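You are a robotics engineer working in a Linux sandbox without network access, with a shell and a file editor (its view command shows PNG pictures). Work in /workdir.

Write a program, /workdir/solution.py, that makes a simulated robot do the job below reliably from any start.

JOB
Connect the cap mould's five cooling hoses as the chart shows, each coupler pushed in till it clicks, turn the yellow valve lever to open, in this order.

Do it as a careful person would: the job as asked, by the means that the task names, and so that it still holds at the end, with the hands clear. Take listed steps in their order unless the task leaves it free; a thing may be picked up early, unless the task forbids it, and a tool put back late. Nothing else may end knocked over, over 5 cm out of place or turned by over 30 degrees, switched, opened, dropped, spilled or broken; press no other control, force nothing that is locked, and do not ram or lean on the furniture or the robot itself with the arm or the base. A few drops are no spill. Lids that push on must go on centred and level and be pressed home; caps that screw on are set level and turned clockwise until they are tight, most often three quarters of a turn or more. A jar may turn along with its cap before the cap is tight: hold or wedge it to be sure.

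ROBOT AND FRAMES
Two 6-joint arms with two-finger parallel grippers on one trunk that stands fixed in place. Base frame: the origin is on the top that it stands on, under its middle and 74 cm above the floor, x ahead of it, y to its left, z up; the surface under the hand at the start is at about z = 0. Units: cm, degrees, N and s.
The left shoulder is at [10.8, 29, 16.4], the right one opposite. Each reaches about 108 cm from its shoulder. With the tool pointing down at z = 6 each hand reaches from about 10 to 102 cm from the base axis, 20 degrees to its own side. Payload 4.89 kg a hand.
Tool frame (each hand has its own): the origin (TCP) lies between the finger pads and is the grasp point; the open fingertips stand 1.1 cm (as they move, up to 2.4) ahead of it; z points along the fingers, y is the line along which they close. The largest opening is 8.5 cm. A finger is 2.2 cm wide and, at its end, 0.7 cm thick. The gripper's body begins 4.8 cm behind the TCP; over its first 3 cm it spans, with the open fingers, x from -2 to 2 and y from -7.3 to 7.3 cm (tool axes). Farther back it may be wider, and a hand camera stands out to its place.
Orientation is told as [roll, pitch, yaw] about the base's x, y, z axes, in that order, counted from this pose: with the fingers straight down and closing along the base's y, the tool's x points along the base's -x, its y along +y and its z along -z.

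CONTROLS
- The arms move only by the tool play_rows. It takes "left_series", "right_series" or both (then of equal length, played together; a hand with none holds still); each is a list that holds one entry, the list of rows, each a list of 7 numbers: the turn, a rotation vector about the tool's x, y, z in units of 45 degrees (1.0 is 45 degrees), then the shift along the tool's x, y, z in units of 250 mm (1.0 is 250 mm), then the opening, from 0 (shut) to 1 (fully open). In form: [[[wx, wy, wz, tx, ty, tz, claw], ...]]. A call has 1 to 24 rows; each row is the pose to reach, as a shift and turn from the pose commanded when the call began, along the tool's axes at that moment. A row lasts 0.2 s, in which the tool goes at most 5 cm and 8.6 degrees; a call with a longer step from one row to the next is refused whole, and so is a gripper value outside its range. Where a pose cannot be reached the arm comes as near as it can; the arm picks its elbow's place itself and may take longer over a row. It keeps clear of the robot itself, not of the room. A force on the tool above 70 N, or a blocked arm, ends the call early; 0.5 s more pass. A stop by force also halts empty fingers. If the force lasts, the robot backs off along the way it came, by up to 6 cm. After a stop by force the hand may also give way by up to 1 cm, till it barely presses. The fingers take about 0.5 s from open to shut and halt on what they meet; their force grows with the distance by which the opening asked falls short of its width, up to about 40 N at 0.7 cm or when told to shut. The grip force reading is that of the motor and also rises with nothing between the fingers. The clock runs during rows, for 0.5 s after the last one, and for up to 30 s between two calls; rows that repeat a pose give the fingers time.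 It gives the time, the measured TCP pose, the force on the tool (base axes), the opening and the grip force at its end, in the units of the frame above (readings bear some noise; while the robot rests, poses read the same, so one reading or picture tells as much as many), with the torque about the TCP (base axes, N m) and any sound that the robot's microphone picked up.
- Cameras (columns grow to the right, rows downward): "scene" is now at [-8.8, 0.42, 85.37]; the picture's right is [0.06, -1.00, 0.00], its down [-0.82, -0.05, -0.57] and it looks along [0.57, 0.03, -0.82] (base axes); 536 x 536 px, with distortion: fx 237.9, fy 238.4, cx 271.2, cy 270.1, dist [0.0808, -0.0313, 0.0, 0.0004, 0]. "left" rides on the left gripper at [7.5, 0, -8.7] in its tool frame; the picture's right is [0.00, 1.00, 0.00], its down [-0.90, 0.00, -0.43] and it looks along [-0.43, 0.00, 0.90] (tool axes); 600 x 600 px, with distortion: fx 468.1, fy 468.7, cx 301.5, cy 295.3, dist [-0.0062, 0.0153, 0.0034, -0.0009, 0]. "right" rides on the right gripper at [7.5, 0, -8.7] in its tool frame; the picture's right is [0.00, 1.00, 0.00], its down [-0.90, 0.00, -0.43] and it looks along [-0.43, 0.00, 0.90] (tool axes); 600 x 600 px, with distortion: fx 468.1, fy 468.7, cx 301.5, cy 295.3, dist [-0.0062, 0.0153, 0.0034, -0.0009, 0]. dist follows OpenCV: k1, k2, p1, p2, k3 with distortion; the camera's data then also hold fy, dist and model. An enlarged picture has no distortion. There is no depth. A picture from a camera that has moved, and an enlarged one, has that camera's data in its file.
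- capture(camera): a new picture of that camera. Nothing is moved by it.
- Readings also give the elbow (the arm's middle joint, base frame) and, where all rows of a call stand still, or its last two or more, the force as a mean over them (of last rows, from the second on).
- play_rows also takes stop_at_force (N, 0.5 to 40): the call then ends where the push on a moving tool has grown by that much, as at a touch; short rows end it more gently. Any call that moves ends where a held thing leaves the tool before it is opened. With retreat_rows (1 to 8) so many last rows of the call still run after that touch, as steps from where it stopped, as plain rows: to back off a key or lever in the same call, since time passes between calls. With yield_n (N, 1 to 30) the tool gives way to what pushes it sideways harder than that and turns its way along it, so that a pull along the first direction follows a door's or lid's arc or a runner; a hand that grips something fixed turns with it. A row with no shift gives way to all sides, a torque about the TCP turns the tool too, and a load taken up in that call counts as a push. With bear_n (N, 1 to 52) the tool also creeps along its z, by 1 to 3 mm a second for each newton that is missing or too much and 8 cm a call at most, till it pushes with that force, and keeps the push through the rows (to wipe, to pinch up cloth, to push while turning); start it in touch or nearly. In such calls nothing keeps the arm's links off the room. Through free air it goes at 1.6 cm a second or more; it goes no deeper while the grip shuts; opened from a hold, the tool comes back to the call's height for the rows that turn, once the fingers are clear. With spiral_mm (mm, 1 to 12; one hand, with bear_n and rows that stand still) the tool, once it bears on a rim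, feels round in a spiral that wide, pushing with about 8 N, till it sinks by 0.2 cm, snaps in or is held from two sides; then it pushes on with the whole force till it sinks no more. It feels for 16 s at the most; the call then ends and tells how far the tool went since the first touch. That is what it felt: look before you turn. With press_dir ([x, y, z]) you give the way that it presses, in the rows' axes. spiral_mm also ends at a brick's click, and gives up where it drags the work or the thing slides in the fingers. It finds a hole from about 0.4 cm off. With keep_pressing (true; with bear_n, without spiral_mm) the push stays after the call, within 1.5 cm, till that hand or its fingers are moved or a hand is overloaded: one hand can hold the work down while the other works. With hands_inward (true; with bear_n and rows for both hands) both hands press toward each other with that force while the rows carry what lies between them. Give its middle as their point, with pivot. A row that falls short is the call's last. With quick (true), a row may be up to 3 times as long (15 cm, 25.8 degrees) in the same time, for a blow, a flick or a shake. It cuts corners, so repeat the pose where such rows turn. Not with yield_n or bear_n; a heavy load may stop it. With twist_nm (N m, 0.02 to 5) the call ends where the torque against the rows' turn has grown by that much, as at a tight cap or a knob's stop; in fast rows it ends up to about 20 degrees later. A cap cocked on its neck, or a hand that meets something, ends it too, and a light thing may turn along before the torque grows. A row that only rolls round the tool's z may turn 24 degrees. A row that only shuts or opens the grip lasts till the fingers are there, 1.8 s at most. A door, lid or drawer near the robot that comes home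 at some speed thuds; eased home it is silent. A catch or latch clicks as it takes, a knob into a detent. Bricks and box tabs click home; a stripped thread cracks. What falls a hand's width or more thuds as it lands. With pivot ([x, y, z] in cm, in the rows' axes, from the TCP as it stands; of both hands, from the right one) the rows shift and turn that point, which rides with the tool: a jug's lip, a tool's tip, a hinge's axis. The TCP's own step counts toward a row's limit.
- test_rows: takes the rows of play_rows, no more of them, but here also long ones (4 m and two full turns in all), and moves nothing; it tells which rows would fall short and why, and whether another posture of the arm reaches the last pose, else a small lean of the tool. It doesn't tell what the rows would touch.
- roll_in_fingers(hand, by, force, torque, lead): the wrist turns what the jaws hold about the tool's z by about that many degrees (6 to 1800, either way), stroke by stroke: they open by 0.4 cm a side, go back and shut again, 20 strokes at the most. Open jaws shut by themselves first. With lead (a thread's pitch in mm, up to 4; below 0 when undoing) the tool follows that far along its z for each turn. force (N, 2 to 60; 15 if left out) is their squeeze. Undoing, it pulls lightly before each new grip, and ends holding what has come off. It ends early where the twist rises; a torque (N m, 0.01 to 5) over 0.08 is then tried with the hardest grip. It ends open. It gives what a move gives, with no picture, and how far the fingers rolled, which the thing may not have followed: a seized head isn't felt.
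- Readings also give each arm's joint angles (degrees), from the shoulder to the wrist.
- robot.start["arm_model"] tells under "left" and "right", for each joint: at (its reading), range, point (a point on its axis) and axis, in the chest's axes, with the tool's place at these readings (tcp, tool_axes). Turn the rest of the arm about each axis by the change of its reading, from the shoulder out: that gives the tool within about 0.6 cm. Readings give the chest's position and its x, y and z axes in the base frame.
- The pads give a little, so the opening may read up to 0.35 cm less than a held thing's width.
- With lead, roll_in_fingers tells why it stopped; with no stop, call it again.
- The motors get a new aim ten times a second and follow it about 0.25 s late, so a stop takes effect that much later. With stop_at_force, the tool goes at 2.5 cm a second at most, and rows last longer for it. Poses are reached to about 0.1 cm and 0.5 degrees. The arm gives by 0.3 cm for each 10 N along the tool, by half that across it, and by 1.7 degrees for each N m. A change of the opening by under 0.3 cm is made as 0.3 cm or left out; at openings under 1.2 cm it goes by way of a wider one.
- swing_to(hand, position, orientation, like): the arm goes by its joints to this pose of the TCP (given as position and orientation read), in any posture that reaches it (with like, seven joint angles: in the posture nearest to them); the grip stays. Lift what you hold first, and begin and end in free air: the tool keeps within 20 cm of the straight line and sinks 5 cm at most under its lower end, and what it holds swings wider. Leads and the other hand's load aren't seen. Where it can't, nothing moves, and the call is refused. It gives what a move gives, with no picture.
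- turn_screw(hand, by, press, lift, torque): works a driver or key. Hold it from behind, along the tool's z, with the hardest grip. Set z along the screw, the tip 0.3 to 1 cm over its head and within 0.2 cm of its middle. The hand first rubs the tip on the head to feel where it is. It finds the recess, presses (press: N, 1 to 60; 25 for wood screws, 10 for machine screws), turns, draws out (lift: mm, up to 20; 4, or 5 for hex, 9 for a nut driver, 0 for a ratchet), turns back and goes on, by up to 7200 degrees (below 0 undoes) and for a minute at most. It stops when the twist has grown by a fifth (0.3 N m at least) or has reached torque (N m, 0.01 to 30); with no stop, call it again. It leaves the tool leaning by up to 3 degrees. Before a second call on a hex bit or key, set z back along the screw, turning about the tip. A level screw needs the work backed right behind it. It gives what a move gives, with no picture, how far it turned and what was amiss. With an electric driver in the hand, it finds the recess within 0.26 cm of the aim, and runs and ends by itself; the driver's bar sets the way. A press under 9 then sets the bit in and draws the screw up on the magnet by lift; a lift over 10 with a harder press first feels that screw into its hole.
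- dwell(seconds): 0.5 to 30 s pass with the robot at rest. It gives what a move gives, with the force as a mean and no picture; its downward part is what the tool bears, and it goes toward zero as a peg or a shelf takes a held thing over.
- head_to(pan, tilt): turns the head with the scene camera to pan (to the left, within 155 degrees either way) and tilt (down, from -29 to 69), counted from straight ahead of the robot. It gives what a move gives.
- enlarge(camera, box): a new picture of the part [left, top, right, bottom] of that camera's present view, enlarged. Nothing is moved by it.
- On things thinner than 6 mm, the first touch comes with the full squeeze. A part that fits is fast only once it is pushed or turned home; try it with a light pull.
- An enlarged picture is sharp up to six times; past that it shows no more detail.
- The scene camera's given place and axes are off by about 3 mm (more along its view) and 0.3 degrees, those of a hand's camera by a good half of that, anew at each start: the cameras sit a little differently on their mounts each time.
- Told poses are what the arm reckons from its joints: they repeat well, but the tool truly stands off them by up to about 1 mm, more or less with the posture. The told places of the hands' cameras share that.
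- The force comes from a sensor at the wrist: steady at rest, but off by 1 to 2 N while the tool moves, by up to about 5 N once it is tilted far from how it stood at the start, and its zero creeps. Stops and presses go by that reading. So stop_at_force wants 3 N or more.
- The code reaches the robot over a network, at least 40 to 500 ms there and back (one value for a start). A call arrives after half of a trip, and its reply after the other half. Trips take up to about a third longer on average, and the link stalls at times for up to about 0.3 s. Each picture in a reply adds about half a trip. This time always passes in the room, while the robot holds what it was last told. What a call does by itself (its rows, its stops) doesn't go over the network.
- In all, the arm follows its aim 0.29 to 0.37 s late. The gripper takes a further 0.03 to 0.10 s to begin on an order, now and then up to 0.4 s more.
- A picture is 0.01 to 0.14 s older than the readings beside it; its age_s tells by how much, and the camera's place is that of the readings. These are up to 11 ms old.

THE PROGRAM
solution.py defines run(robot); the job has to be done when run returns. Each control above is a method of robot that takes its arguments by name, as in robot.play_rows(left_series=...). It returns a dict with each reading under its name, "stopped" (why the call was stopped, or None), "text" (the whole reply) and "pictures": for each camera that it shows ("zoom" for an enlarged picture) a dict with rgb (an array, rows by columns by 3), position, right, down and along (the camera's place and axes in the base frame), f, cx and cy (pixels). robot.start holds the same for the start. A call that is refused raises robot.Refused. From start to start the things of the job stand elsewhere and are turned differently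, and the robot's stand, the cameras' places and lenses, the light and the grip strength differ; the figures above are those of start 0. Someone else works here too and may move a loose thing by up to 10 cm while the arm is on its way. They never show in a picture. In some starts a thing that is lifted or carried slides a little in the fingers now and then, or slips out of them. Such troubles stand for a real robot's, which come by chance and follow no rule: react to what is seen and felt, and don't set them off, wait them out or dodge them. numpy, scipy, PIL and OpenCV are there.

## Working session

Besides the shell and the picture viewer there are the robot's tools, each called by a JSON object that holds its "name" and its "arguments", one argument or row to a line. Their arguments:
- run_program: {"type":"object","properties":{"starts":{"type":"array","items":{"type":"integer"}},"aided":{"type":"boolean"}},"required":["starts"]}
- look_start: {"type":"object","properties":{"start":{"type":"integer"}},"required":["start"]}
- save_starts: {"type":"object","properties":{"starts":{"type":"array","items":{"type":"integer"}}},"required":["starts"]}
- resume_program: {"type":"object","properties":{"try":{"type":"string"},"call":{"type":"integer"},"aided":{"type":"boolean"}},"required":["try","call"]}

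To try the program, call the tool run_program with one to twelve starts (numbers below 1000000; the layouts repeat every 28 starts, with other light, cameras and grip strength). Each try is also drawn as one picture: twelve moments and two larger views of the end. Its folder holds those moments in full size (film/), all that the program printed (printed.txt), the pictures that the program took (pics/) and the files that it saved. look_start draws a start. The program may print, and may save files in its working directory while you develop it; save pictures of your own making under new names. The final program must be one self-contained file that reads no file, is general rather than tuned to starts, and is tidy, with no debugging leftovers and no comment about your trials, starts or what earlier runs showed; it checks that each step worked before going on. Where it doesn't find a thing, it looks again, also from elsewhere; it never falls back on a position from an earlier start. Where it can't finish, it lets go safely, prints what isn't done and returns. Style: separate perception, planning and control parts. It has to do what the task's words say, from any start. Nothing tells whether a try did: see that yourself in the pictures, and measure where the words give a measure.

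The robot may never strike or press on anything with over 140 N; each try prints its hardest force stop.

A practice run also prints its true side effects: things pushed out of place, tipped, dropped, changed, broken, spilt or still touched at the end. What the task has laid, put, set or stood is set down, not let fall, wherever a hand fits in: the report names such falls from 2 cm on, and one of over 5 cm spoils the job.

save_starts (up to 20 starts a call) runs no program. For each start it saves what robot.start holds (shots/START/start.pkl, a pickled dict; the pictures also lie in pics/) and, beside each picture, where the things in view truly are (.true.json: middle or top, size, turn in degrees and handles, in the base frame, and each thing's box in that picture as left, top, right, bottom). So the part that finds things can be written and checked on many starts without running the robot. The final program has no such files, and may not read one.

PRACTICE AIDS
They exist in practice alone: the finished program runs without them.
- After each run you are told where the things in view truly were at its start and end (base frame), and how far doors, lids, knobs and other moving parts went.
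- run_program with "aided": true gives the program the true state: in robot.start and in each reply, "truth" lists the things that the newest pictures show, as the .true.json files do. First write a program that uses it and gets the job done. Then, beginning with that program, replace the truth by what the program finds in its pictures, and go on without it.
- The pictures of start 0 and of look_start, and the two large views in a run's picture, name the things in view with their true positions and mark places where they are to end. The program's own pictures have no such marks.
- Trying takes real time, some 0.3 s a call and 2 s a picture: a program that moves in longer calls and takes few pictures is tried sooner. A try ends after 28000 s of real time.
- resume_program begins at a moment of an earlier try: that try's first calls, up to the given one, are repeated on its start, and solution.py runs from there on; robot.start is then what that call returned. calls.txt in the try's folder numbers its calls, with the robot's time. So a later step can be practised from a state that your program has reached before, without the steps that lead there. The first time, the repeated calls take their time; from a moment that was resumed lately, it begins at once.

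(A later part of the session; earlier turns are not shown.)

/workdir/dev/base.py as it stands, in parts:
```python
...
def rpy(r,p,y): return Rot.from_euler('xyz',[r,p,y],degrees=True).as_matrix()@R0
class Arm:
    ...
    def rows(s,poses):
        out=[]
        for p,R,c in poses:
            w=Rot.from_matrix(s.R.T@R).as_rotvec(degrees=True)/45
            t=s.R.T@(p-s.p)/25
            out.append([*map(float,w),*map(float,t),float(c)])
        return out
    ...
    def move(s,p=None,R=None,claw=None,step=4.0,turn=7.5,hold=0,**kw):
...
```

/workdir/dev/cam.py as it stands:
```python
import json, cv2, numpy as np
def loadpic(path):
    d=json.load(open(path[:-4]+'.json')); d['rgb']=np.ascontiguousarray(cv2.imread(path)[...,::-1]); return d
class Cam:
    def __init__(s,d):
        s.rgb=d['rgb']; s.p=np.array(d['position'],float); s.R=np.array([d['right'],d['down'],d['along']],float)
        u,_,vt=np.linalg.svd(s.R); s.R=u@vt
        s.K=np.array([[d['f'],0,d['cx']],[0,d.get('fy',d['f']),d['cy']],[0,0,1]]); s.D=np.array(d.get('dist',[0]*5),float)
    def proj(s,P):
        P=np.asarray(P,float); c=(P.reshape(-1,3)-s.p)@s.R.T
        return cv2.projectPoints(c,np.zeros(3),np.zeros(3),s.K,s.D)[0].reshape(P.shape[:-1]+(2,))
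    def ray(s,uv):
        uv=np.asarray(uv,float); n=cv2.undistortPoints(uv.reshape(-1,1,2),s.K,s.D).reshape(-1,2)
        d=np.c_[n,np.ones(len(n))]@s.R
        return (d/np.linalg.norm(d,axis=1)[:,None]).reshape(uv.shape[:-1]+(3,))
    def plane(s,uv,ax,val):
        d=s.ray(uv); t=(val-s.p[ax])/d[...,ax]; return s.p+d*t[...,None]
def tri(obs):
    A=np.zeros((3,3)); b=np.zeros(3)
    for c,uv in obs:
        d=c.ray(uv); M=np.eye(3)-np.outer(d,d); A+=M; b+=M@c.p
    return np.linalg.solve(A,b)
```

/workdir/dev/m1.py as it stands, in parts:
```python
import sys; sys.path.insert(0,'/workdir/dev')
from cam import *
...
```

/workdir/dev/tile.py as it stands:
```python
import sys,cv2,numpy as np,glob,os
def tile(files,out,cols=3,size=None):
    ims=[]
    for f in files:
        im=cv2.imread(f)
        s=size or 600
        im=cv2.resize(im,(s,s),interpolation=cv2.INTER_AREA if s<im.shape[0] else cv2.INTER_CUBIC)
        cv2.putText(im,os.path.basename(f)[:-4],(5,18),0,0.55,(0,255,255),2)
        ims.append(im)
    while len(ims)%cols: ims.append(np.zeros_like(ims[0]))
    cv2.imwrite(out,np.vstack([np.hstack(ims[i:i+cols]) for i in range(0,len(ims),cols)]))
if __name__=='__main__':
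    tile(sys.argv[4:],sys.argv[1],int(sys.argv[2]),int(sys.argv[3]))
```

View /workdir/out/t.png

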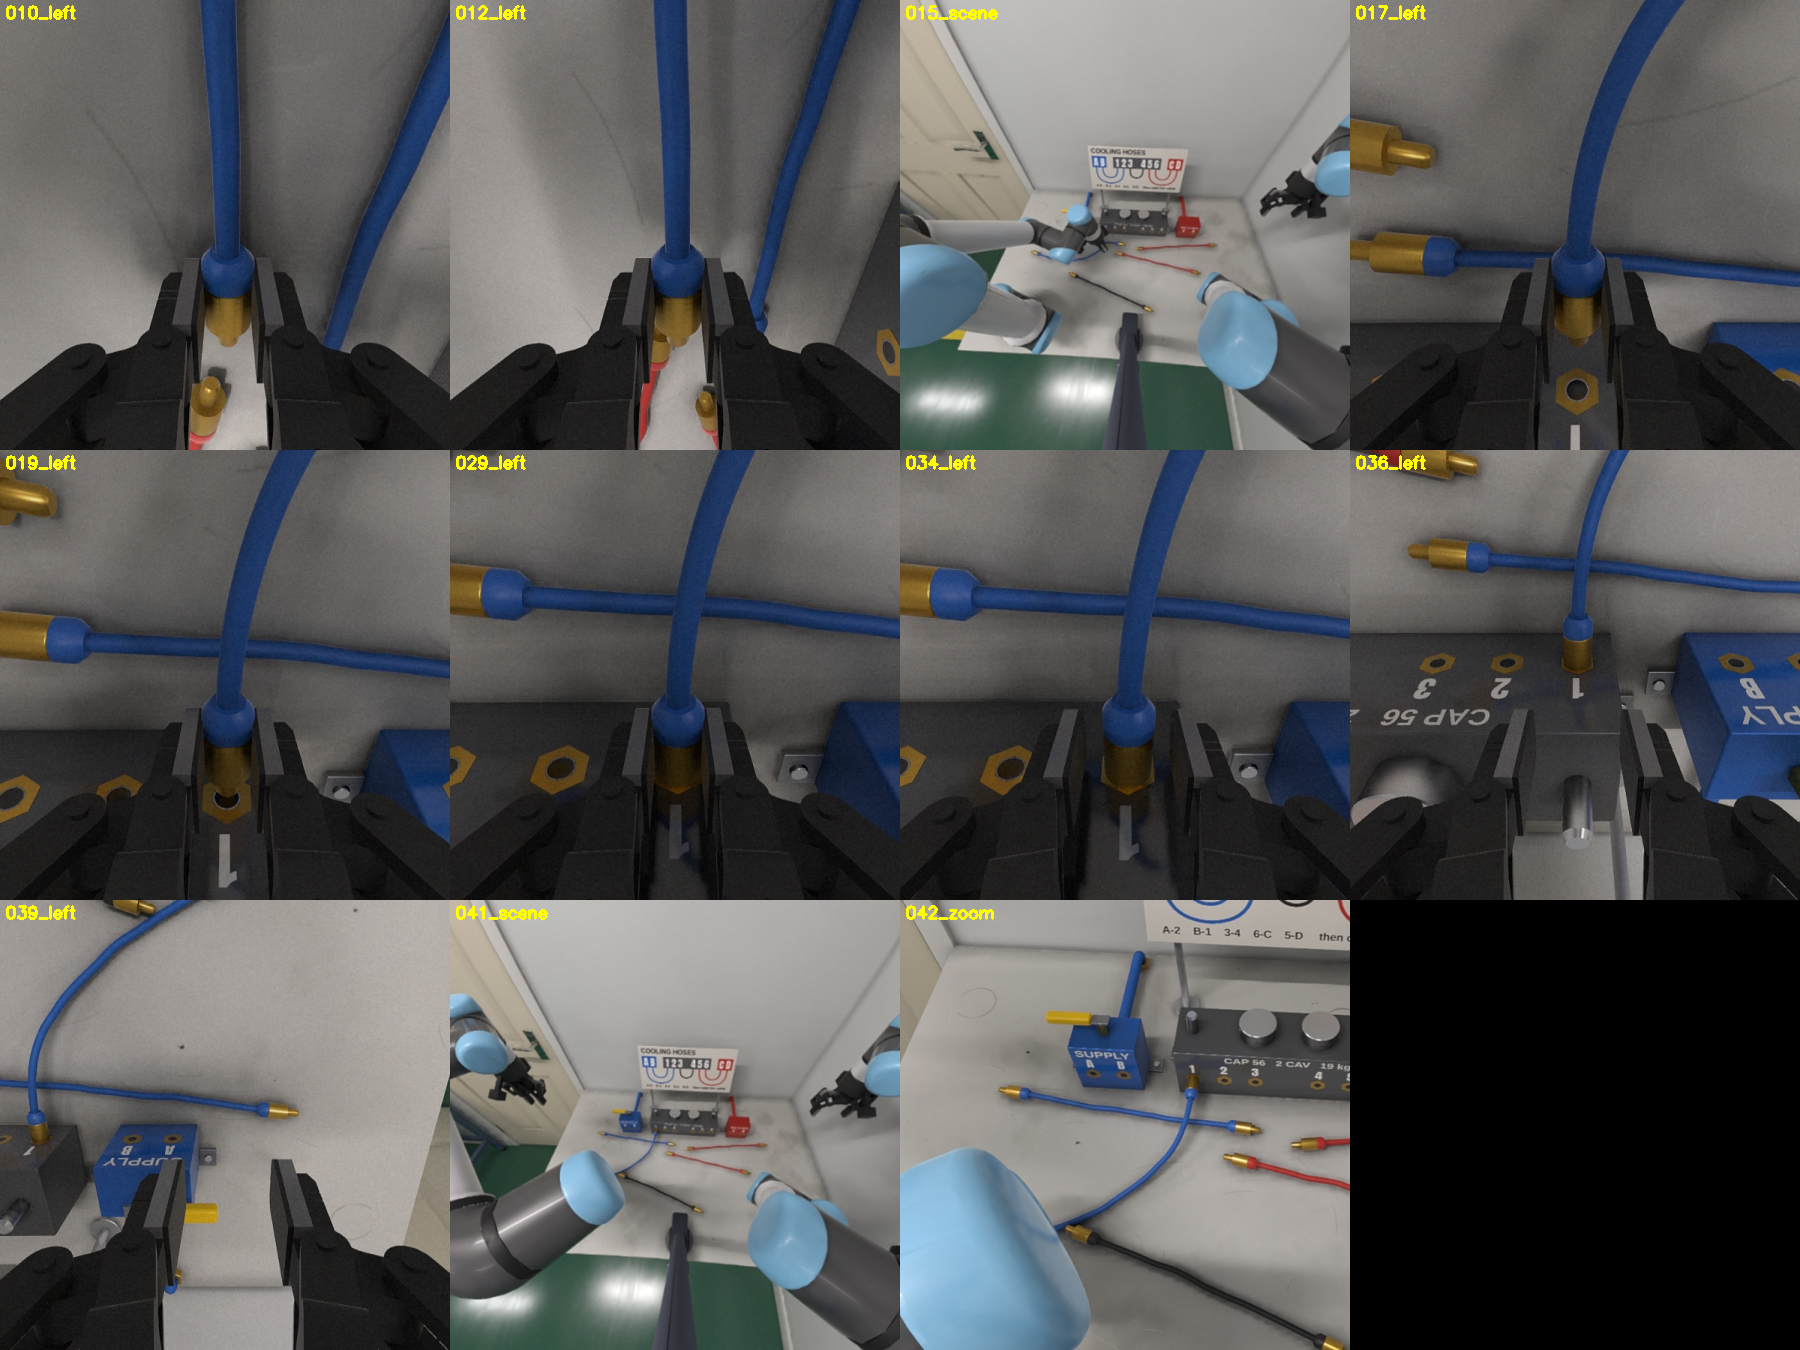

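View /workdir/runs/006_start0/film.png

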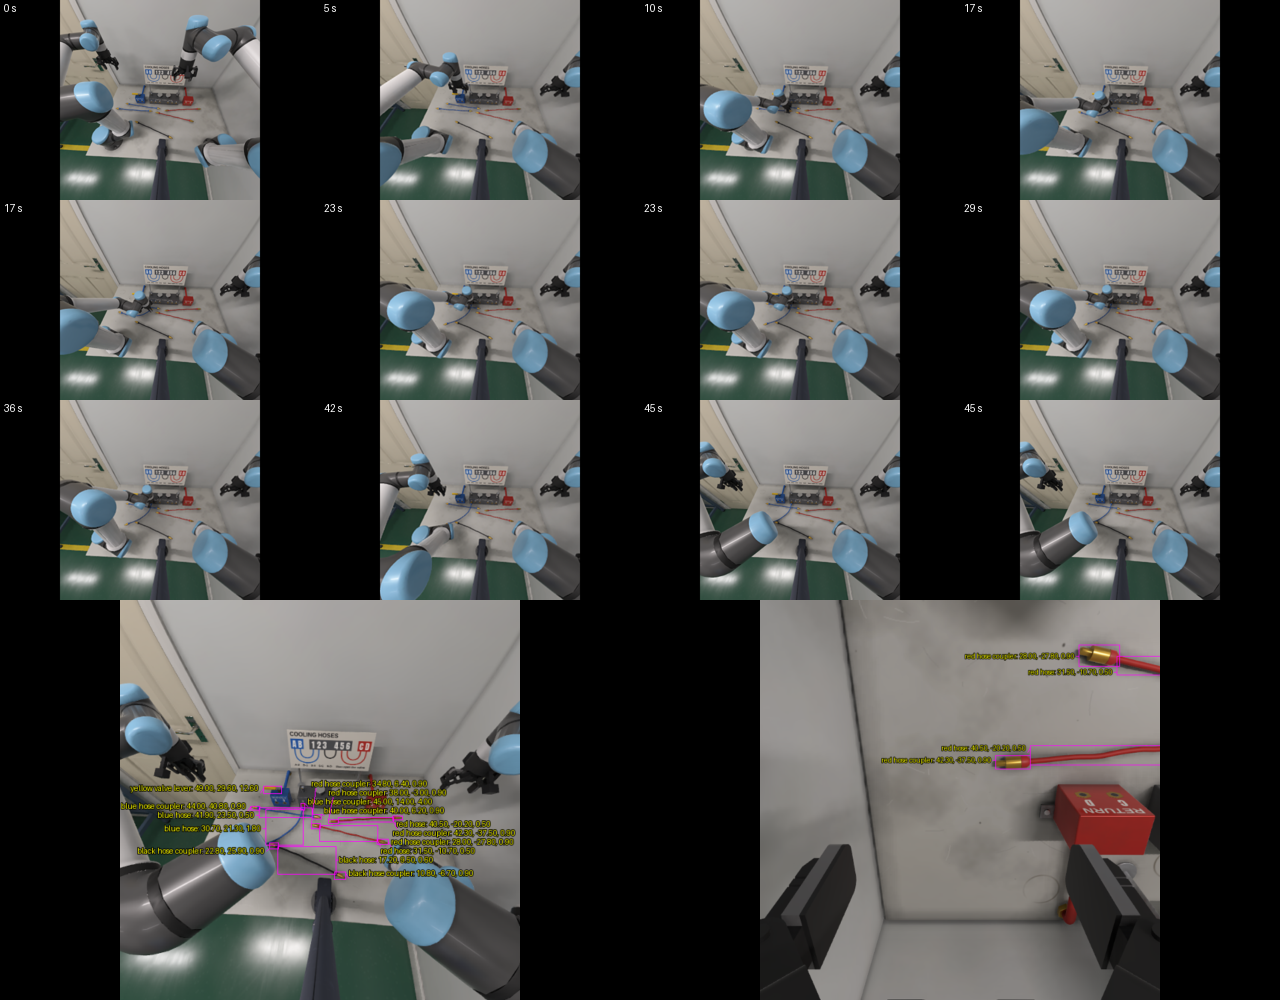

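```bash
cd /workdir; cat dev/base.py > solution.py; cat >> solution.py <<'EOF'
def run(robot):
    L=Arm(robot,'left'); R=Arm(robot,'right')
    R.move([35,-35,35],rpy(0,0,0))
    L.move([28,12,30],rpy(0,0,-90)); robot.capture(camera='left')
    L.move([22,14,25],rpy(0,0,-150)); robot.capture(camera='left')
    L.move([25,5,25],rpy(0,-10,-180)); robot.capture(camera='left')
    L.move([25,5,40],rpy(0,-30,-180)); robot.capture(camera='left')
    L.move([30,10,20],rpy(0,0,-90))
    for p,y in [([11,8,2.6],-135),([5,0,2.6],-180),([8,25,2.6],-135),([20,33,2.6],135),([30,-40,2.6],-90),([-5,-7.8,2.6],-180)]:
        t=time.time()
        r=robot.test_rows(left_series=[L.rows([(np.array(p)+[0,0,12],rpy(0,-12,y),0.4),(np.array(p,float),rpy(0,-12,y),0.4)])])
        print(p,y,{k:v for k,v in r.items() if k!='truth'},time.time()-t)
    L.move([30,30,30],rpy(0,0,0))
    R.move([28,-12,30],rpy(0,0,90)); robot.capture(camera='right')
    R.move([18,-16,30],rpy(0,-15,110)); robot.capture(camera='right')
    R.move([28,-12,30],rpy(0,0,90))
    # park candidates
    R.move([30,-35,30],rpy(0,0,0))
    r=L.move([48,40,35],rpy(0,0,0)); r=R.move([45,-45,35],rpy(0,0,0)); print(r['text'])
    robot.head_to(pan=0,tilt=69); robot.capture(camera='scene')
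    r=L.move([50,30,45],rpy(0,0,0)); r=R.move([50,-38,45],rpy(0,0,0)); print(r['text'])
    robot.capture(camera='scene')
EOF
```

```text
(no output)
```

{"name": "run_program", "arguments": {
  "starts": [0]
}}

```text
start 0: the program ran to its end; ended at 42 s after 30 calls; force stops 0; side effects: none; picture: runs/007_start0/film.png
truly, at the start (base frame, cm): blue hose middle [41.9, 23.5, 0.5]; blue hose coupler middle [44.0, 40.8, 0.9], turned 173.0 degrees; blue hose coupler middle [40.0, 6.2, 0.9], turned -7.0 degrees; blue hose middle [36.7, 31.9, 0.5]; blue hose coupler middle [37.3, 49.3, 0.9], turned 178.0 degrees; blue hose coupler middle [36.3, 14.5, 0.9], turned -2.0 degrees; red hose middle [40.5, -20.2, 0.5]; red hose coupler middle [38.0, -3.0, 0.9], turned 8.0 degrees; red hose coupler middle [42.3, -37.5, 0.9], turned -175.0 degrees; red hose middle [31.5, -10.7, 0.5]; red hose coupler middle [34.8, 6.4, 0.9], turned -11.0 degrees; red hose coupler middle [28.0, -27.8, 0.9], turned 169.0 degrees; black hose middle [17.3, 9.4, 0.5]; black hose coupler middle [23.3, 25.8, 0.9], turned -20.0 degrees; black hose coupler middle [11.2, -6.9, 0.9], turned 160.0 degrees; yellow valve lever middle [49.0, 29.6, 12.6], turned to 0.0 degrees (shut 0.0, open 90.0)
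truly, at the end (base frame, cm): blue hose middle [41.9, 23.5, 0.5]; blue hose coupler middle [44.0, 40.8, 0.9], turned 173.0 degrees; blue hose coupler middle [40.0, 6.2, 0.9], turned -7.0 degrees; blue hose middle [36.7, 31.9, 0.5]; blue hose coupler middle [37.3, 49.3, 0.9], turned 178.0 degrees; blue hose coupler middle [36.3, 14.5, 0.9], turned -2.0 degrees; red hose middle [40.5, -20.2, 0.5]; red hose coupler middle [38.0, -3.0, 0.9], turned 8.0 degrees; red hose coupler middle [42.3, -37.5, 0.9], turned -175.0 degrees; red hose middle [31.5, -10.7, 0.5]; red hose coupler middle [34.8, 6.4, 0.9], turned -11.0 degrees; red hose coupler middle [28.0, -27.8, 0.9], turned 169.0 degrees; black hose middle [17.3, 9.4, 0.5]; black hose coupler middle [23.3, 25.8, 0.9], turned -20.0 degrees; black hose coupler middle [11.2, -6.9, 0.9], turned 160.0 degrees; yellow valve lever middle [49.0, 29.6, 12.6], turned to 0.0 degrees (shut 0.0, open 90.0)
truly, parts that move: yellow valve lever turns from 0 (shut) to 90 (open) degrees: 0 at the start, 0 to 0 on the way, 0 at the end
rom here; it does with the tool turned by [10.0, -10.0, -3.0] degrees about the base axes)', 'pictures': {}} 0.427166223526001
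[30, -40, 2.6] -90 {'stopped': None, 'text': 'left hand would fall short: row 1, 2 (row 1: the arm would meet the other arm; short by 10.3 cm and 2.0 degrees; another posture of the arm reaches the last pose)', 'left hand would fall short': 'row 1, 2 (row 1: the arm would meet the other arm; short by 10.3 cm and 2.0 degrees; another posture of the arm reaches the last pose)', 'pictures': {}} 0.5405383110046387
[-5, -7.8, 2.6] -180 {'stopped': None, 'text': "left hand would fall short: row 1, 2 (row 1: the arm would meet the robot's body; short by 9.8 cm and 22.0 degrees; no clear posture reaches the last pose from here)", 'left hand would fall short': "row 1, 2 (row 1: the arm would meet the robot's body; short by 9.8 cm and 22.0 degrees; no clear posture reaches the last pose from here)", 'pictures': {}} 0.5756137371063232
time_s: 36.4
left_position: [48.01, 40.05, 35.01]
left_orientation: [0.0, -0.1, -0.1]
left_force: [-0.5, -0.5, 0.3]
left_torque: [0.07, -0.08, 0.0]
left_opening: 8.51
left_gripper_force: 0.1
left_joint angles: [-15.9, -12.7, 0.0, 100.7, 88.1, 90.0, -16.0]
left_elbow: [-2.8, 38.78, 57.9]
right_position: [45.06, -45.0, 35.0]
right_orientation: [0.2, 0.2, -0.1]
right_force: [0.2, 0.0, 0.2]
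right_torque: [0.02, 0.02, -0.02]
right_opening: 8.51
right_gripper_force: 0.1
right_joint angles: [-24.5, -16.8, 0.0, 103.6, 86.6, 89.9, -24.3]
right_elbow: [-4.89, -36.28, 57.11]
right joints allow a turn about the tool's z of: [200.0, -150.0]
chest position: [-0.0, -0.0, 16.41]
chest axes: [[1.0, 0.0001, 0.0], [-0.0001, 1.0, 0.0], [0.0, 0.0, 1.0]]
head pan, tilt: [3.3, 54.9]
time_s: 41.6
left_position: [50.0, 30.04, 44.98]
left_orientation: [0.0, -0.1, -0.1]
left_force: [0.2, -0.9, -0.6]
left_torque: [0.14, 0.05, -0.01]
left_opening: 8.51
left_gripper_force: 0.0
left_joint angles: [-1.9, -5.7, 0.0, 80.1, 74.5, 90.0, -2.0]
left_elbow: [1.81, 41.2, 58.69]
right_position: [50.0, -37.92, 44.99]
right_orientation: [0.0, 0.1, -0.2]
right_force: [0.3, -0.4, 0.2]
right_torque: [0.07, 0.03, -0.04]
right_opening: 8.51
right_gripper_force: 0.0
right_joint angles: [-12.3, -7.5, 0.0, 81.8, 74.1, 90.1, -12.2]
right_elbow: [0.67, -40.09, 58.51]
right joints allow a turn about the tool's z of: [180.0, -160.0]
chest position: [-0.0, -0.0, 16.41]
chest axes: [[1.0, 0.0001, 0.0], [-0.0001, 1.0, 0.0], [0.0, 0.0, 1.0]]
head pan, tilt: [0.0, 68.7]
```

```bash
cd /workdir; grep -o "^\[.*'text': .[^']*" runs/007_start0/printed.txt | cut -c1-330;  python3 dev/tile.py out/t.png 4 450 $(ls runs/007_start0/pics/*.png | grep -v 000_)
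```

```text
[11, 8, 2.6] -135 {'stopped': None, 'text': 'every row is in reach
[5, 0, 2.6] -180 {'stopped': None, 'text': 'every row is in reach
[8, 25, 2.6] -135 {'stopped': None, 'text': "left hand would fall short: row 1, 2 (row 1: the arm would meet the robot
[20, 33, 2.6] 135 {'stopped': None, 'text': 'left hand would fall short: row 1, 2 (row 1: joint 6 at its end (1 is at the shoulder); short by 7.4 cm and 39.0 degrees; no clear posture reaches the last pose from here; it does with the tool turned by [10.0, -10.0, -3.0] degrees about the base axes)
[30, -40, 2.6] -90 {'stopped': None, 'text': 'left hand would fall short: row 1, 2 (row 1: the arm would meet the other arm; short by 10.3 cm and 2.0 degrees; another posture of the arm reaches the last pose)
[-5, -7.8, 2.6] -180 {'stopped': None, 'text': "left hand would fall short: row 1, 2 (row 1: the arm would meet the robot
```

View /workdir/out/t.png

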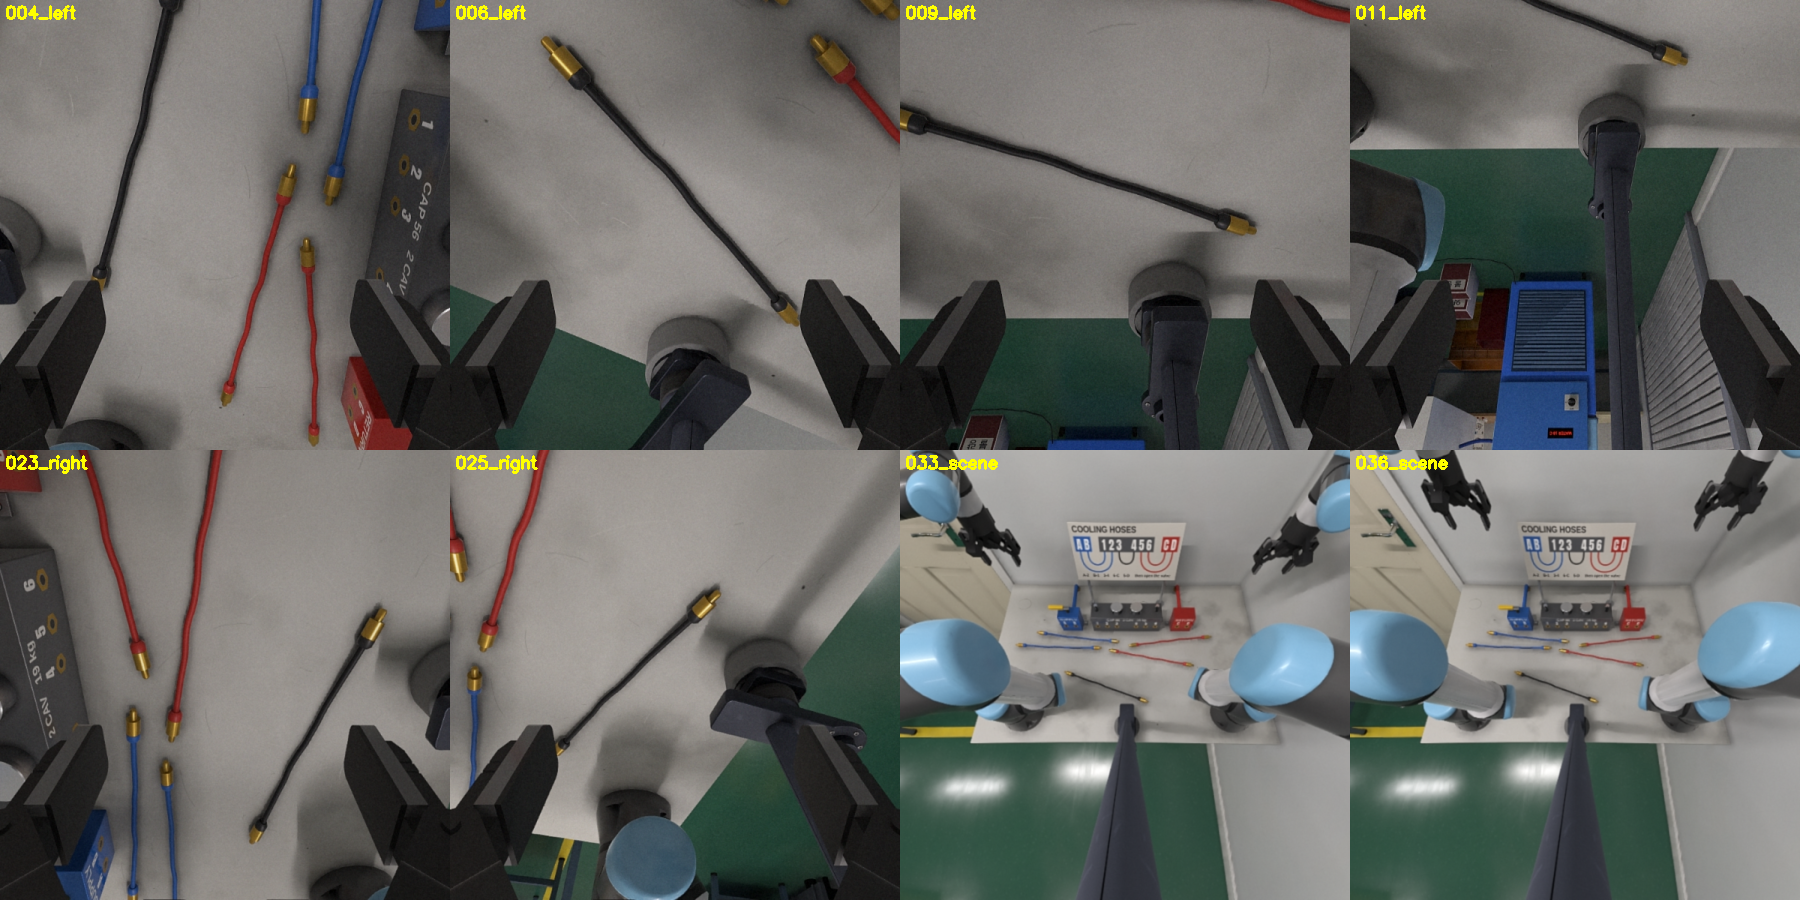

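```bash
cd /workdir; cat > dev/m2.py <<'EOF'
import sys; sys.path.insert(0,'/workdir/dev')
from cam import *
def ortho(c,x0,x1,y0,y1,res,z=0):
    xs=np.arange(x1,x0,-res); ys=np.arange(y1,y0,-res)
    P=np.stack(list(np.meshgrid(xs,ys,indexing='ij'))+[np.full((len(xs),len(ys)),z)],-1)
    uv=c.proj(P).astype(np.float32)
    im=cv2.remap(c.rgb,uv[...,0],uv[...,1],cv2.INTER_CUBIC)
    for x in range(int(x0)//10*10,int(x1),10):
        r=int((x1-x)/res); cv2.line(im,(0,r),(8,r),(255,255,0)); cv2.putText(im,str(x),(8,r+4),0,0.4,(255,255,0))
        for y in range(int(y0)//10*10,int(y1),10): cv2.circle(im,(int((y1-y)/res),r),1,(255,0,255),-1)
    for y in range(int(y0)//10*10,int(y1),10):
        cc=int((y1-y)/res); cv2.putText(im,str(y),(cc-10,12),0,0.4,(255,255,0))
    return im
a=ortho(Cam(loadpic('runs/007_start0/pics/036_scene.png')),-20,90,-90,80,0.22)
b=ortho(Cam(loadpic('shots/8/pics/000_scene.png')),-20,90,-90,80,0.22)
cv2.imwrite('out/t.png',np.hstack([a,b])[...,::-1])
D='runs/007_start0/pics/'
c9,c6,c25,c11=[Cam(loadpic(D+n+'.png')) for n in ('009_left','006_left','025_right','011_left')]
k=600/450
print('foot',c9.plane(np.array([[270,262],[229,295],[312,295]])*k,2,0), c6.plane(np.array([[236,317]])*k,2,0),c25.plane(np.array([[300,188]])*k,2,0))
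print('bracket',tri([(c9,np.array([252,322])*k),(c6,np.array([255,378])*k),(c11,np.array([245,137])*k)]),tri([(c9,np.array([305,322])*k),(c6,np.array([298,393])*k),(c11,np.array([288,137])*k)]))
print('mast',tri([(c11,np.array([268,440])*k),(Cam(loadpic(D+'036_scene.png')),np.array([226,330])*536/450)]))
EOF
python3 dev/m2.py
cat dev/base.py > solution.py; cat >> solution.py <<'EOF'
def run(robot):
    L=Arm(robot,'left'); R=Arm(robot,'right')
    R.move([45,-40,45],rpy(0,0,0))
    L.move([30,10,25],rpy(0,0,0))
    out=[]
    for yaw in (-225,-180,-135,-90,90,120):
      for x in (2,7,12,17,22):
        line=''
        for y in (-24,-16,-8,0,8,14,20,26,32):
            rows=[(np.array([28,y*0.4,16]),rpy(0,-12,yaw*k/3),0.4) for k in (1,2,3)]
            rows+=[(np.array([x,y,12.]),rpy(0,-12,yaw),0.4),(np.array([x,y,2.6]),rpy(0,-12,yaw),0.4)]
            # long rows give the turn as one rotation vector, so keep it continuous past half a turn
            rr=L.rows(rows)
            t=robot.test_rows(left_series=[rr])['text']
            out.append((yaw,x,y,t))
            line+=' .' if t.startswith('every') else (' B' if 'body' in t else ' J' if 'joint' in t else ' S' if 'itself' in t else ' ?')
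        print(yaw,'x=%2d'%x,line)
    pickle.dump(out,open('reach.pkl','wb'))
EOF
```

```text
foot [[ 4.77894616 -0.32844092  0.        ]
 [-1.07478461  4.69499042  0.        ]
 [-1.04731177 -6.3340806   0.        ]] [[3.86317263 2.21025299 0.        ]] [[ 3.71299473 -4.00096877  0.        ]]
bracket [ 7.16314652  2.64763322 11.40767741] [ 6.58612769 -2.56240967 10.72523449]
mast [-14.55512436   0.16656854  41.39769923]
```

View /workdir/out/t.png

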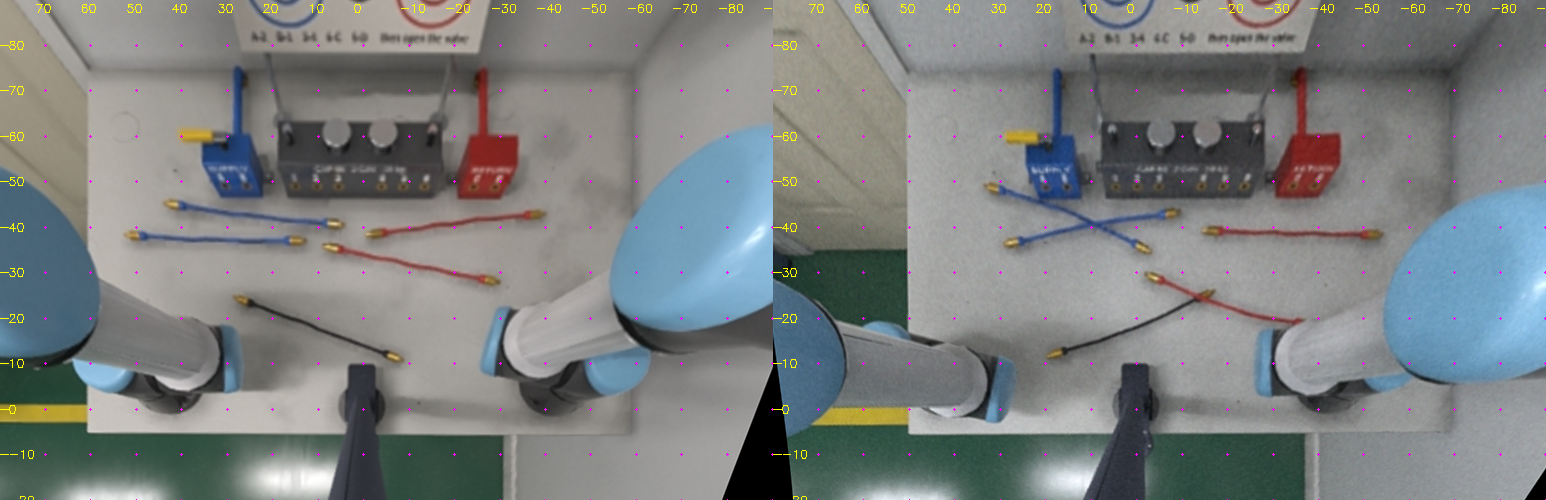

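{"name": "run_program", "arguments": {
  "starts": [0],
  "aided": true
}}

```text
start 0: the program ran to its end; ended at 73 s after 272 calls; force stops 0; side effects: none; picture: runs/008_start0/film.png
truly, at the start (base frame, cm): blue hose middle [41.9, 23.5, 0.5]; blue hose coupler middle [44.0, 40.8, 0.9], turned 173.0 degrees; blue hose coupler middle [40.0, 6.2, 0.9], turned -7.0 degrees; blue hose middle [36.7, 31.9, 0.5]; blue hose coupler middle [37.3, 49.3, 0.9], turned 178.0 degrees; blue hose coupler middle [36.3, 14.5, 0.9], turned -2.0 degrees; red hose middle [40.5, -20.2, 0.5]; red hose coupler middle [38.0, -3.0, 0.9], turned 8.0 degrees; red hose coupler middle [42.3, -37.5, 0.9], turned -175.0 degrees; red hose middle [31.5, -10.7, 0.5]; red hose coupler middle [34.8, 6.4, 0.9], turned -11.0 degrees; red hose coupler middle [28.0, -27.8, 0.9], turned 169.0 degrees; black hose middle [17.3, 9.4, 0.5]; black hose coupler middle [23.3, 25.8, 0.9], turned -20.0 degrees; black hose coupler middle [11.2, -6.9, 0.9], turned 160.0 degrees; yellow valve lever middle [49.0, 29.6, 12.6], turned to 0.0 degrees (shut 0.0, open 90.0)
truly, at the end (base frame, cm): blue hose middle [41.9, 23.5, 0.5]; blue hose coupler middle [44.0, 40.8, 0.9], turned 173.0 degrees; blue hose coupler middle [40.0, 6.2, 0.9], turned -7.0 degrees; blue hose middle [36.7, 31.9, 0.5]; blue hose coupler middle [37.3, 49.3, 0.9], turned 178.0 degrees; blue hose coupler middle [36.3, 14.5, 0.9], turned -2.0 degrees; red hose middle [40.5, -20.2, 0.5]; red hose coupler middle [38.0, -3.0, 0.9], turned 8.0 degrees; red hose coupler middle [42.3, -37.5, 0.9], turned -175.0 degrees; red hose middle [31.5, -10.7, 0.5]; red hose coupler middle [34.8, 6.4, 0.9], turned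 -11.0 degrees; red hose coupler middle [28.0, -27.8, 0.9], turned 169.0 degrees; black hose middle [17.3, 9.4, 0.5]; black hose coupler middle [23.3, 25.8, 0.9], turned -20.0 degrees; black hose coupler middle [11.2, -6.9, 0.9], turned 160.0 degrees; yellow valve lever middle [49.0, 29.6, 12.6], turned to 0.0 degrees (shut 0.0, open 90.0)
truly, parts that move: yellow valve lever turns from 0 (shut) to 90 (open) degrees: 0 at the start, 0 to 0 on the way, 0 at the end
-225 x= 2  J J J J J J J J B
-225 x= 7  J J J J J J J B B
-225 x=12  J J J J J J . B B
-225 x=17  J J J J J J . . B
-225 x=22  J J J J J . . . B
-180 x= 2  ? ? B B B . B B B
-180 x= 7  ? ? . . . . B B B
-180 x=12  ? ? . . . . . B J
-180 x=17  ? . . . . . . B J
-180 x=22  . . . . . . . . J
-135 x= 2  ? ? B B . B B B B
-135 x= 7  ? ? B B . B B B B
-135 x=12  ? . . . . . B B B
-135 x=17  ? . . . . . B B B
-135 x=22  . . . . . . . B B
-90 x= 2  ? B B B . B B B B
-90 x= 7  ? . . B . B B B B
-90 x=12  ? . . . . B B B B
-90 x=17  ? . . . . B B B B
-90 x=22  ? . . . . . B B B
90 x= 2  ? ? B B B . . B B
90 x= 7  ? ? . B . . . B B
90 x=12  ? ? . . . . . B B
90 x=17  ? ? . . . . . B B
90 x=22  ? . . . . . . . B
120 x= 2  J J J J J J J B B
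120 x= 7  J J J J J J . B B
120 x=12  J J J J J . . B B
120 x=17  J J J J . . . . B
120 x=22  J J J . . . . . B
```

```bash
cd /workdir; cp runs/008_start0/reach.pkl dev/ 2>/dev/null; cat dev/base.py > solution.py; cat >> solution.py <<'EOF'
TILT=12
def show(tag,r,side):
    extra=[l for l in r['text'].split('\n') if not l.startswith(('left','right','chest','head','time'))]
    print(tag,r[side+'_position'],r[side+'_orientation'],'F',r[side+'_force'],'op',r[side+'_opening'],extra)
def dirv(h): return np.array([np.cos(np.radians(h)),np.sin(np.radians(h)),0])
def pose(c,head):
    R=rpy(0,-TILT,head); return np.array(c)-dirv(head)*0.65-R[:,2]*1.72,R
def pick(A,robot,c,head):
    tcp,R=pose(c,head)
    A.move(tcp+[0,0,12],R,claw=3.2/8.5)
    r=A.move(tcp,R); r=A.move(claw=0,hold=2); show('grip',r,A.side)
def plug(A,robot,y,face=46.0):
    def P(gap): return pose([face-gap-2.4,y,4.0],0)
    r=A.move(*P(3),step=2.5,turn=5); r=A.move(*P(0.5))
    r=A.move(*P(-2.6),step=0.3,stop_at_force=32); show('push',r,A.side)
    r=A.move(*P(-1.4),hold=2); show('neutral',r,A.side)
    r=A.move(claw=3.2/8.5,hold=2)
    A.move(A.p-A.R[:,2]*12)
def both(robot,L,R,pl,pr):
    r=robot.play_rows(left_series=[L.rows(pl)],right_series=[R.rows(pr)])
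    L.p,L.R,L.claw=pl[-1]; R.p,R.R,R.claw=pr[-1]
    show('both',r,'left'); show('both',r,'right')
def run(robot):
    L=Arm(robot,'left'); R=Arm(robot,'right')
    robot.head_to(pan=0,tilt=69)
    L.move([38,45,30],rpy(0,0,0))
    pick(L,robot,[37.3,49.3,0.9],88)
    pick(R,robot,[36.3,14.5,0.9],-92)
    pl=[];pr=[]
    for i in range(1,23):
        u=max(0,(i-3)/19); a=max(1e-3,u*np.pi/2); half=30*np.sin(a)/a/2-0.2*min(1,i/3)
        mid=np.array([36.8+(34-36.8)*u,31.9+(14.75-31.9)*u,0.9+7*min(1,i/4)]); ax=88+2*u
        for lst,sg in ((pl,1),(pr,-1)):
            h=ax-90+sg*(90-np.degrees(a))
            lst.append((*pose(mid+sg*dirv(ax)*half+dirv(h)*2.4,h),0))
    both(robot,L,R,pl,pr); robot.capture(camera='scene'); robot.capture(camera='left'); robot.capture(camera='right')
    plug(L,robot,24.25)
    L.move([45,45,30],rpy(0,0,0))
    plug(R,robot,14.0); robot.capture(camera='right')
    R.move([36,-2,9],rpy(0,-35,90)); robot.capture(camera='right')
    R.move([36,-2,20],rpy(0,-35,90))
    R.move([30,-25,22],rpy(0,-50,90)); 
    robot.enlarge(camera='scene',box=[150,180,300,330])
    pick(L,robot,[44.0,40.8,0.9],83)
    L.move(*pose([33,46,2.0],60),step=2.5,turn=5); robot.capture(camera='right');robot.enlarge(camera='scene',box=[150,180,300,330])
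    L.move(*pose([30,36,2.0],45),step=2.5,turn=5); robot.capture(camera='right');robot.enlarge(camera='scene',box=[150,180,300,330])
    for z in (10,18,24,30):
        L.move(*pose([33,34,z],50),step=2.5,turn=5); r=robot.capture(camera='right'); print(z,[(t['centre'],t['tilt']) for t in r['truth'] if t['name']=='blue hose coupler'])
EOF
```

```text
(no output)
```

{"name": "run_program", "arguments": {
  "starts": [0],
  "aided": true
}}

```text
start 0: the program ran to its end; ended at 74 s after 48 calls; force stops 0; side effects: hw blue a is still touched; picture: runs/009_start0/film.png
truly, at the start (base frame, cm): blue hose middle [41.9, 23.5, 0.5]; blue hose coupler middle [44.0, 40.8, 0.9], turned 173.0 degrees; blue hose coupler middle [40.0, 6.2, 0.9], turned -7.0 degrees; blue hose middle [36.7, 31.9, 0.5]; blue hose coupler middle [37.3, 49.3, 0.9], turned 178.0 degrees; blue hose coupler middle [36.3, 14.5, 0.9], turned -2.0 degrees; red hose middle [40.5, -20.2, 0.5]; red hose coupler middle [38.0, -3.0, 0.9], turned 8.0 degrees; red hose coupler middle [42.3, -37.5, 0.9], turned -175.0 degrees; red hose middle [31.5, -10.7, 0.5]; red hose coupler middle [34.8, 6.4, 0.9], turned -11.0 degrees; red hose coupler middle [28.0, -27.8, 0.9], turned 169.0 degrees; black hose middle [17.3, 9.4, 0.5]; black hose coupler middle [23.3, 25.8, 0.9], turned -20.0 degrees; black hose coupler middle [11.2, -6.9, 0.9], turned 160.0 degrees; yellow valve lever middle [49.0, 29.6, 12.6], turned to 0.0 degrees (shut 0.0, open 90.0)
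truly, at the end (base frame, cm): blue hose middle [33.3, 33.0, 19.5]; blue hose coupler middle [37.7, 44.0, 29.7], turned 158.0 degrees; blue hose coupler middle [31.3, 27.4, 3.5], turned -100.0 degrees; blue hose middle [35.9, 19.2, 3.2]; blue hose coupler middle [45.0, 24.3, 4.0], turned 89.0 degrees; blue hose coupler middle [45.0, 14.0, 4.0], turned 100.0 degrees; red hose middle [40.5, -20.2, 0.5]; red hose coupler middle [38.0, -3.0, 0.9], turned 8.0 degrees; red hose middle [31.5, -10.7, 0.5]; red hose coupler middle [34.8, 6.4, 0.9], turned -11.0 degrees; red hose coupler middle [28.0, -27.8, 0.9], turned 169.0 degrees; black hose middle [17.3, 9.4, 0.5]; black hose coupler middle [23.3, 25.8, 0.9], turned -20.0 degrees; black hose coupler middle [11.2, -6.9, 0.9], turned 160.0 degrees; yellow valve lever middle [49.0, 29.6, 12.6], turned to 0.0 degrees (shut 0.0, open 90.0)
truly, parts that move: yellow valve lever turns from 0 (shut) to 90 (open) degrees: 0 at the start, 0 to 0 on the way, 0 at the end
grip [37.24, 48.26, 2.6] [0.0, -11.9, 87.9] F [0.3, -0.4, 0.5] op 1.76 []
grip [36.34, 15.52, 2.59] [-0.1, -11.8, -91.9] F [0.5, 0.5, 1.2] op 1.79 []
both [35.38, 24.08, 9.56] [-0.4, -12.0, 0.3] F [-0.5, 0.0, -0.1] op 1.79 []
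both [35.36, 5.36, 9.61] [0.0, -11.8, 0.0] F [-0.1, 0.2, -0.7] op 1.76 []
STOP stopped in row 11 (left hand): the force on the tool changed by as much as was asked; the commanded pose now lies on the row's line, as far along as the tool got
push [44.01, 24.24, 5.62] [0.1, -11.1, -0.1] F [-1.5, -1.2, -1.1] op 1.76 ['heard: snap', "stopped in row 11 (left hand): the force on the tool changed by as much as was asked; the commanded pose now lies on the row's line, as far along as the tool got"]
neutral [43.97, 24.23, 5.57] [0.1, -12.4, 0.1] F [-0.8, -0.7, -4.1] op 1.76 []
STOP stopped in row 11 (right hand): the force on the tool changed by as much as was asked; the commanded pose now lies on the row's line, as far along as the tool got
push [44.02, 14.0, 5.66] [-0.3, -11.2, 0.3] F [-1.4, -0.2, -0.6] op 1.76 ['heard: snap', "stopped in row 11 (right hand): the force on the tool changed by as much as was asked; the commanded pose now lies on the row's line, as far along as the tool got"]
neutral [43.97, 14.0, 5.61] [0.5, -12.3, -0.5] F [-0.8, 0.3, -3.4] op 1.76 []
grip [43.78, 39.74, 2.61] [-0.6, -11.9, 83.2] F [-0.5, -0.3, 0.5] op 1.79 []
10 [([38.0, 43.9, 9.7], 90), ([36.7, 11.6, 1.0], 86), ([45.0, 24.3, 4.0], 91), ([45.0, 14.0, 4.0], 91)]
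18 [([37.8, 43.9, 17.8], 90), ([34.8, 15.4, 1.1], 75), ([45.0, 24.3, 4.0], 90), ([45.0, 14.0, 4.0], 91)]
24 [([37.8, 43.9, 23.7], 90), ([29.8, 20.3, 2.1], 38), ([45.0, 24.3, 4.0], 90), ([45.0, 14.0, 4.0], 91)]
30 [([37.7, 44.0, 29.7], 90), ([31.4, 28.4, 3.1], 8), ([45.0, 24.3, 4.0], 90), ([45.0, 14.0, 4.0], 91)]
```

```bash
cd /workdir; python3 dev/tile.py out/t.png 4 450 $(ls runs/009_start0/pics/*.png | grep -v 000_ | tail -n +4); tail -22 runs/009_start0/calls.txt | tr '\n' ';'
```

```text
27 50.9 s play_rows;28 51.1 s capture;29 52.8 s play_rows;30 54.8 s play_rows;31 55.1 s enlarge;32 58.5 s play_rows;33 60.0 s play_rows;34 61.6 s play_rows;35 63.7 s play_rows;36 64.0 s capture;37 64.4 s enlarge;38 65.6 s play_rows;39 65.8 s capture;40 66.2 s enlarge;41 68.0 s play_rows;42 68.3 s capture;43 70.1 s play_rows;44 70.3 s capture;45 71.9 s play_rows;46 72.2 s capture;47 73.8 s play_rows;48 74.0 s capture;
```

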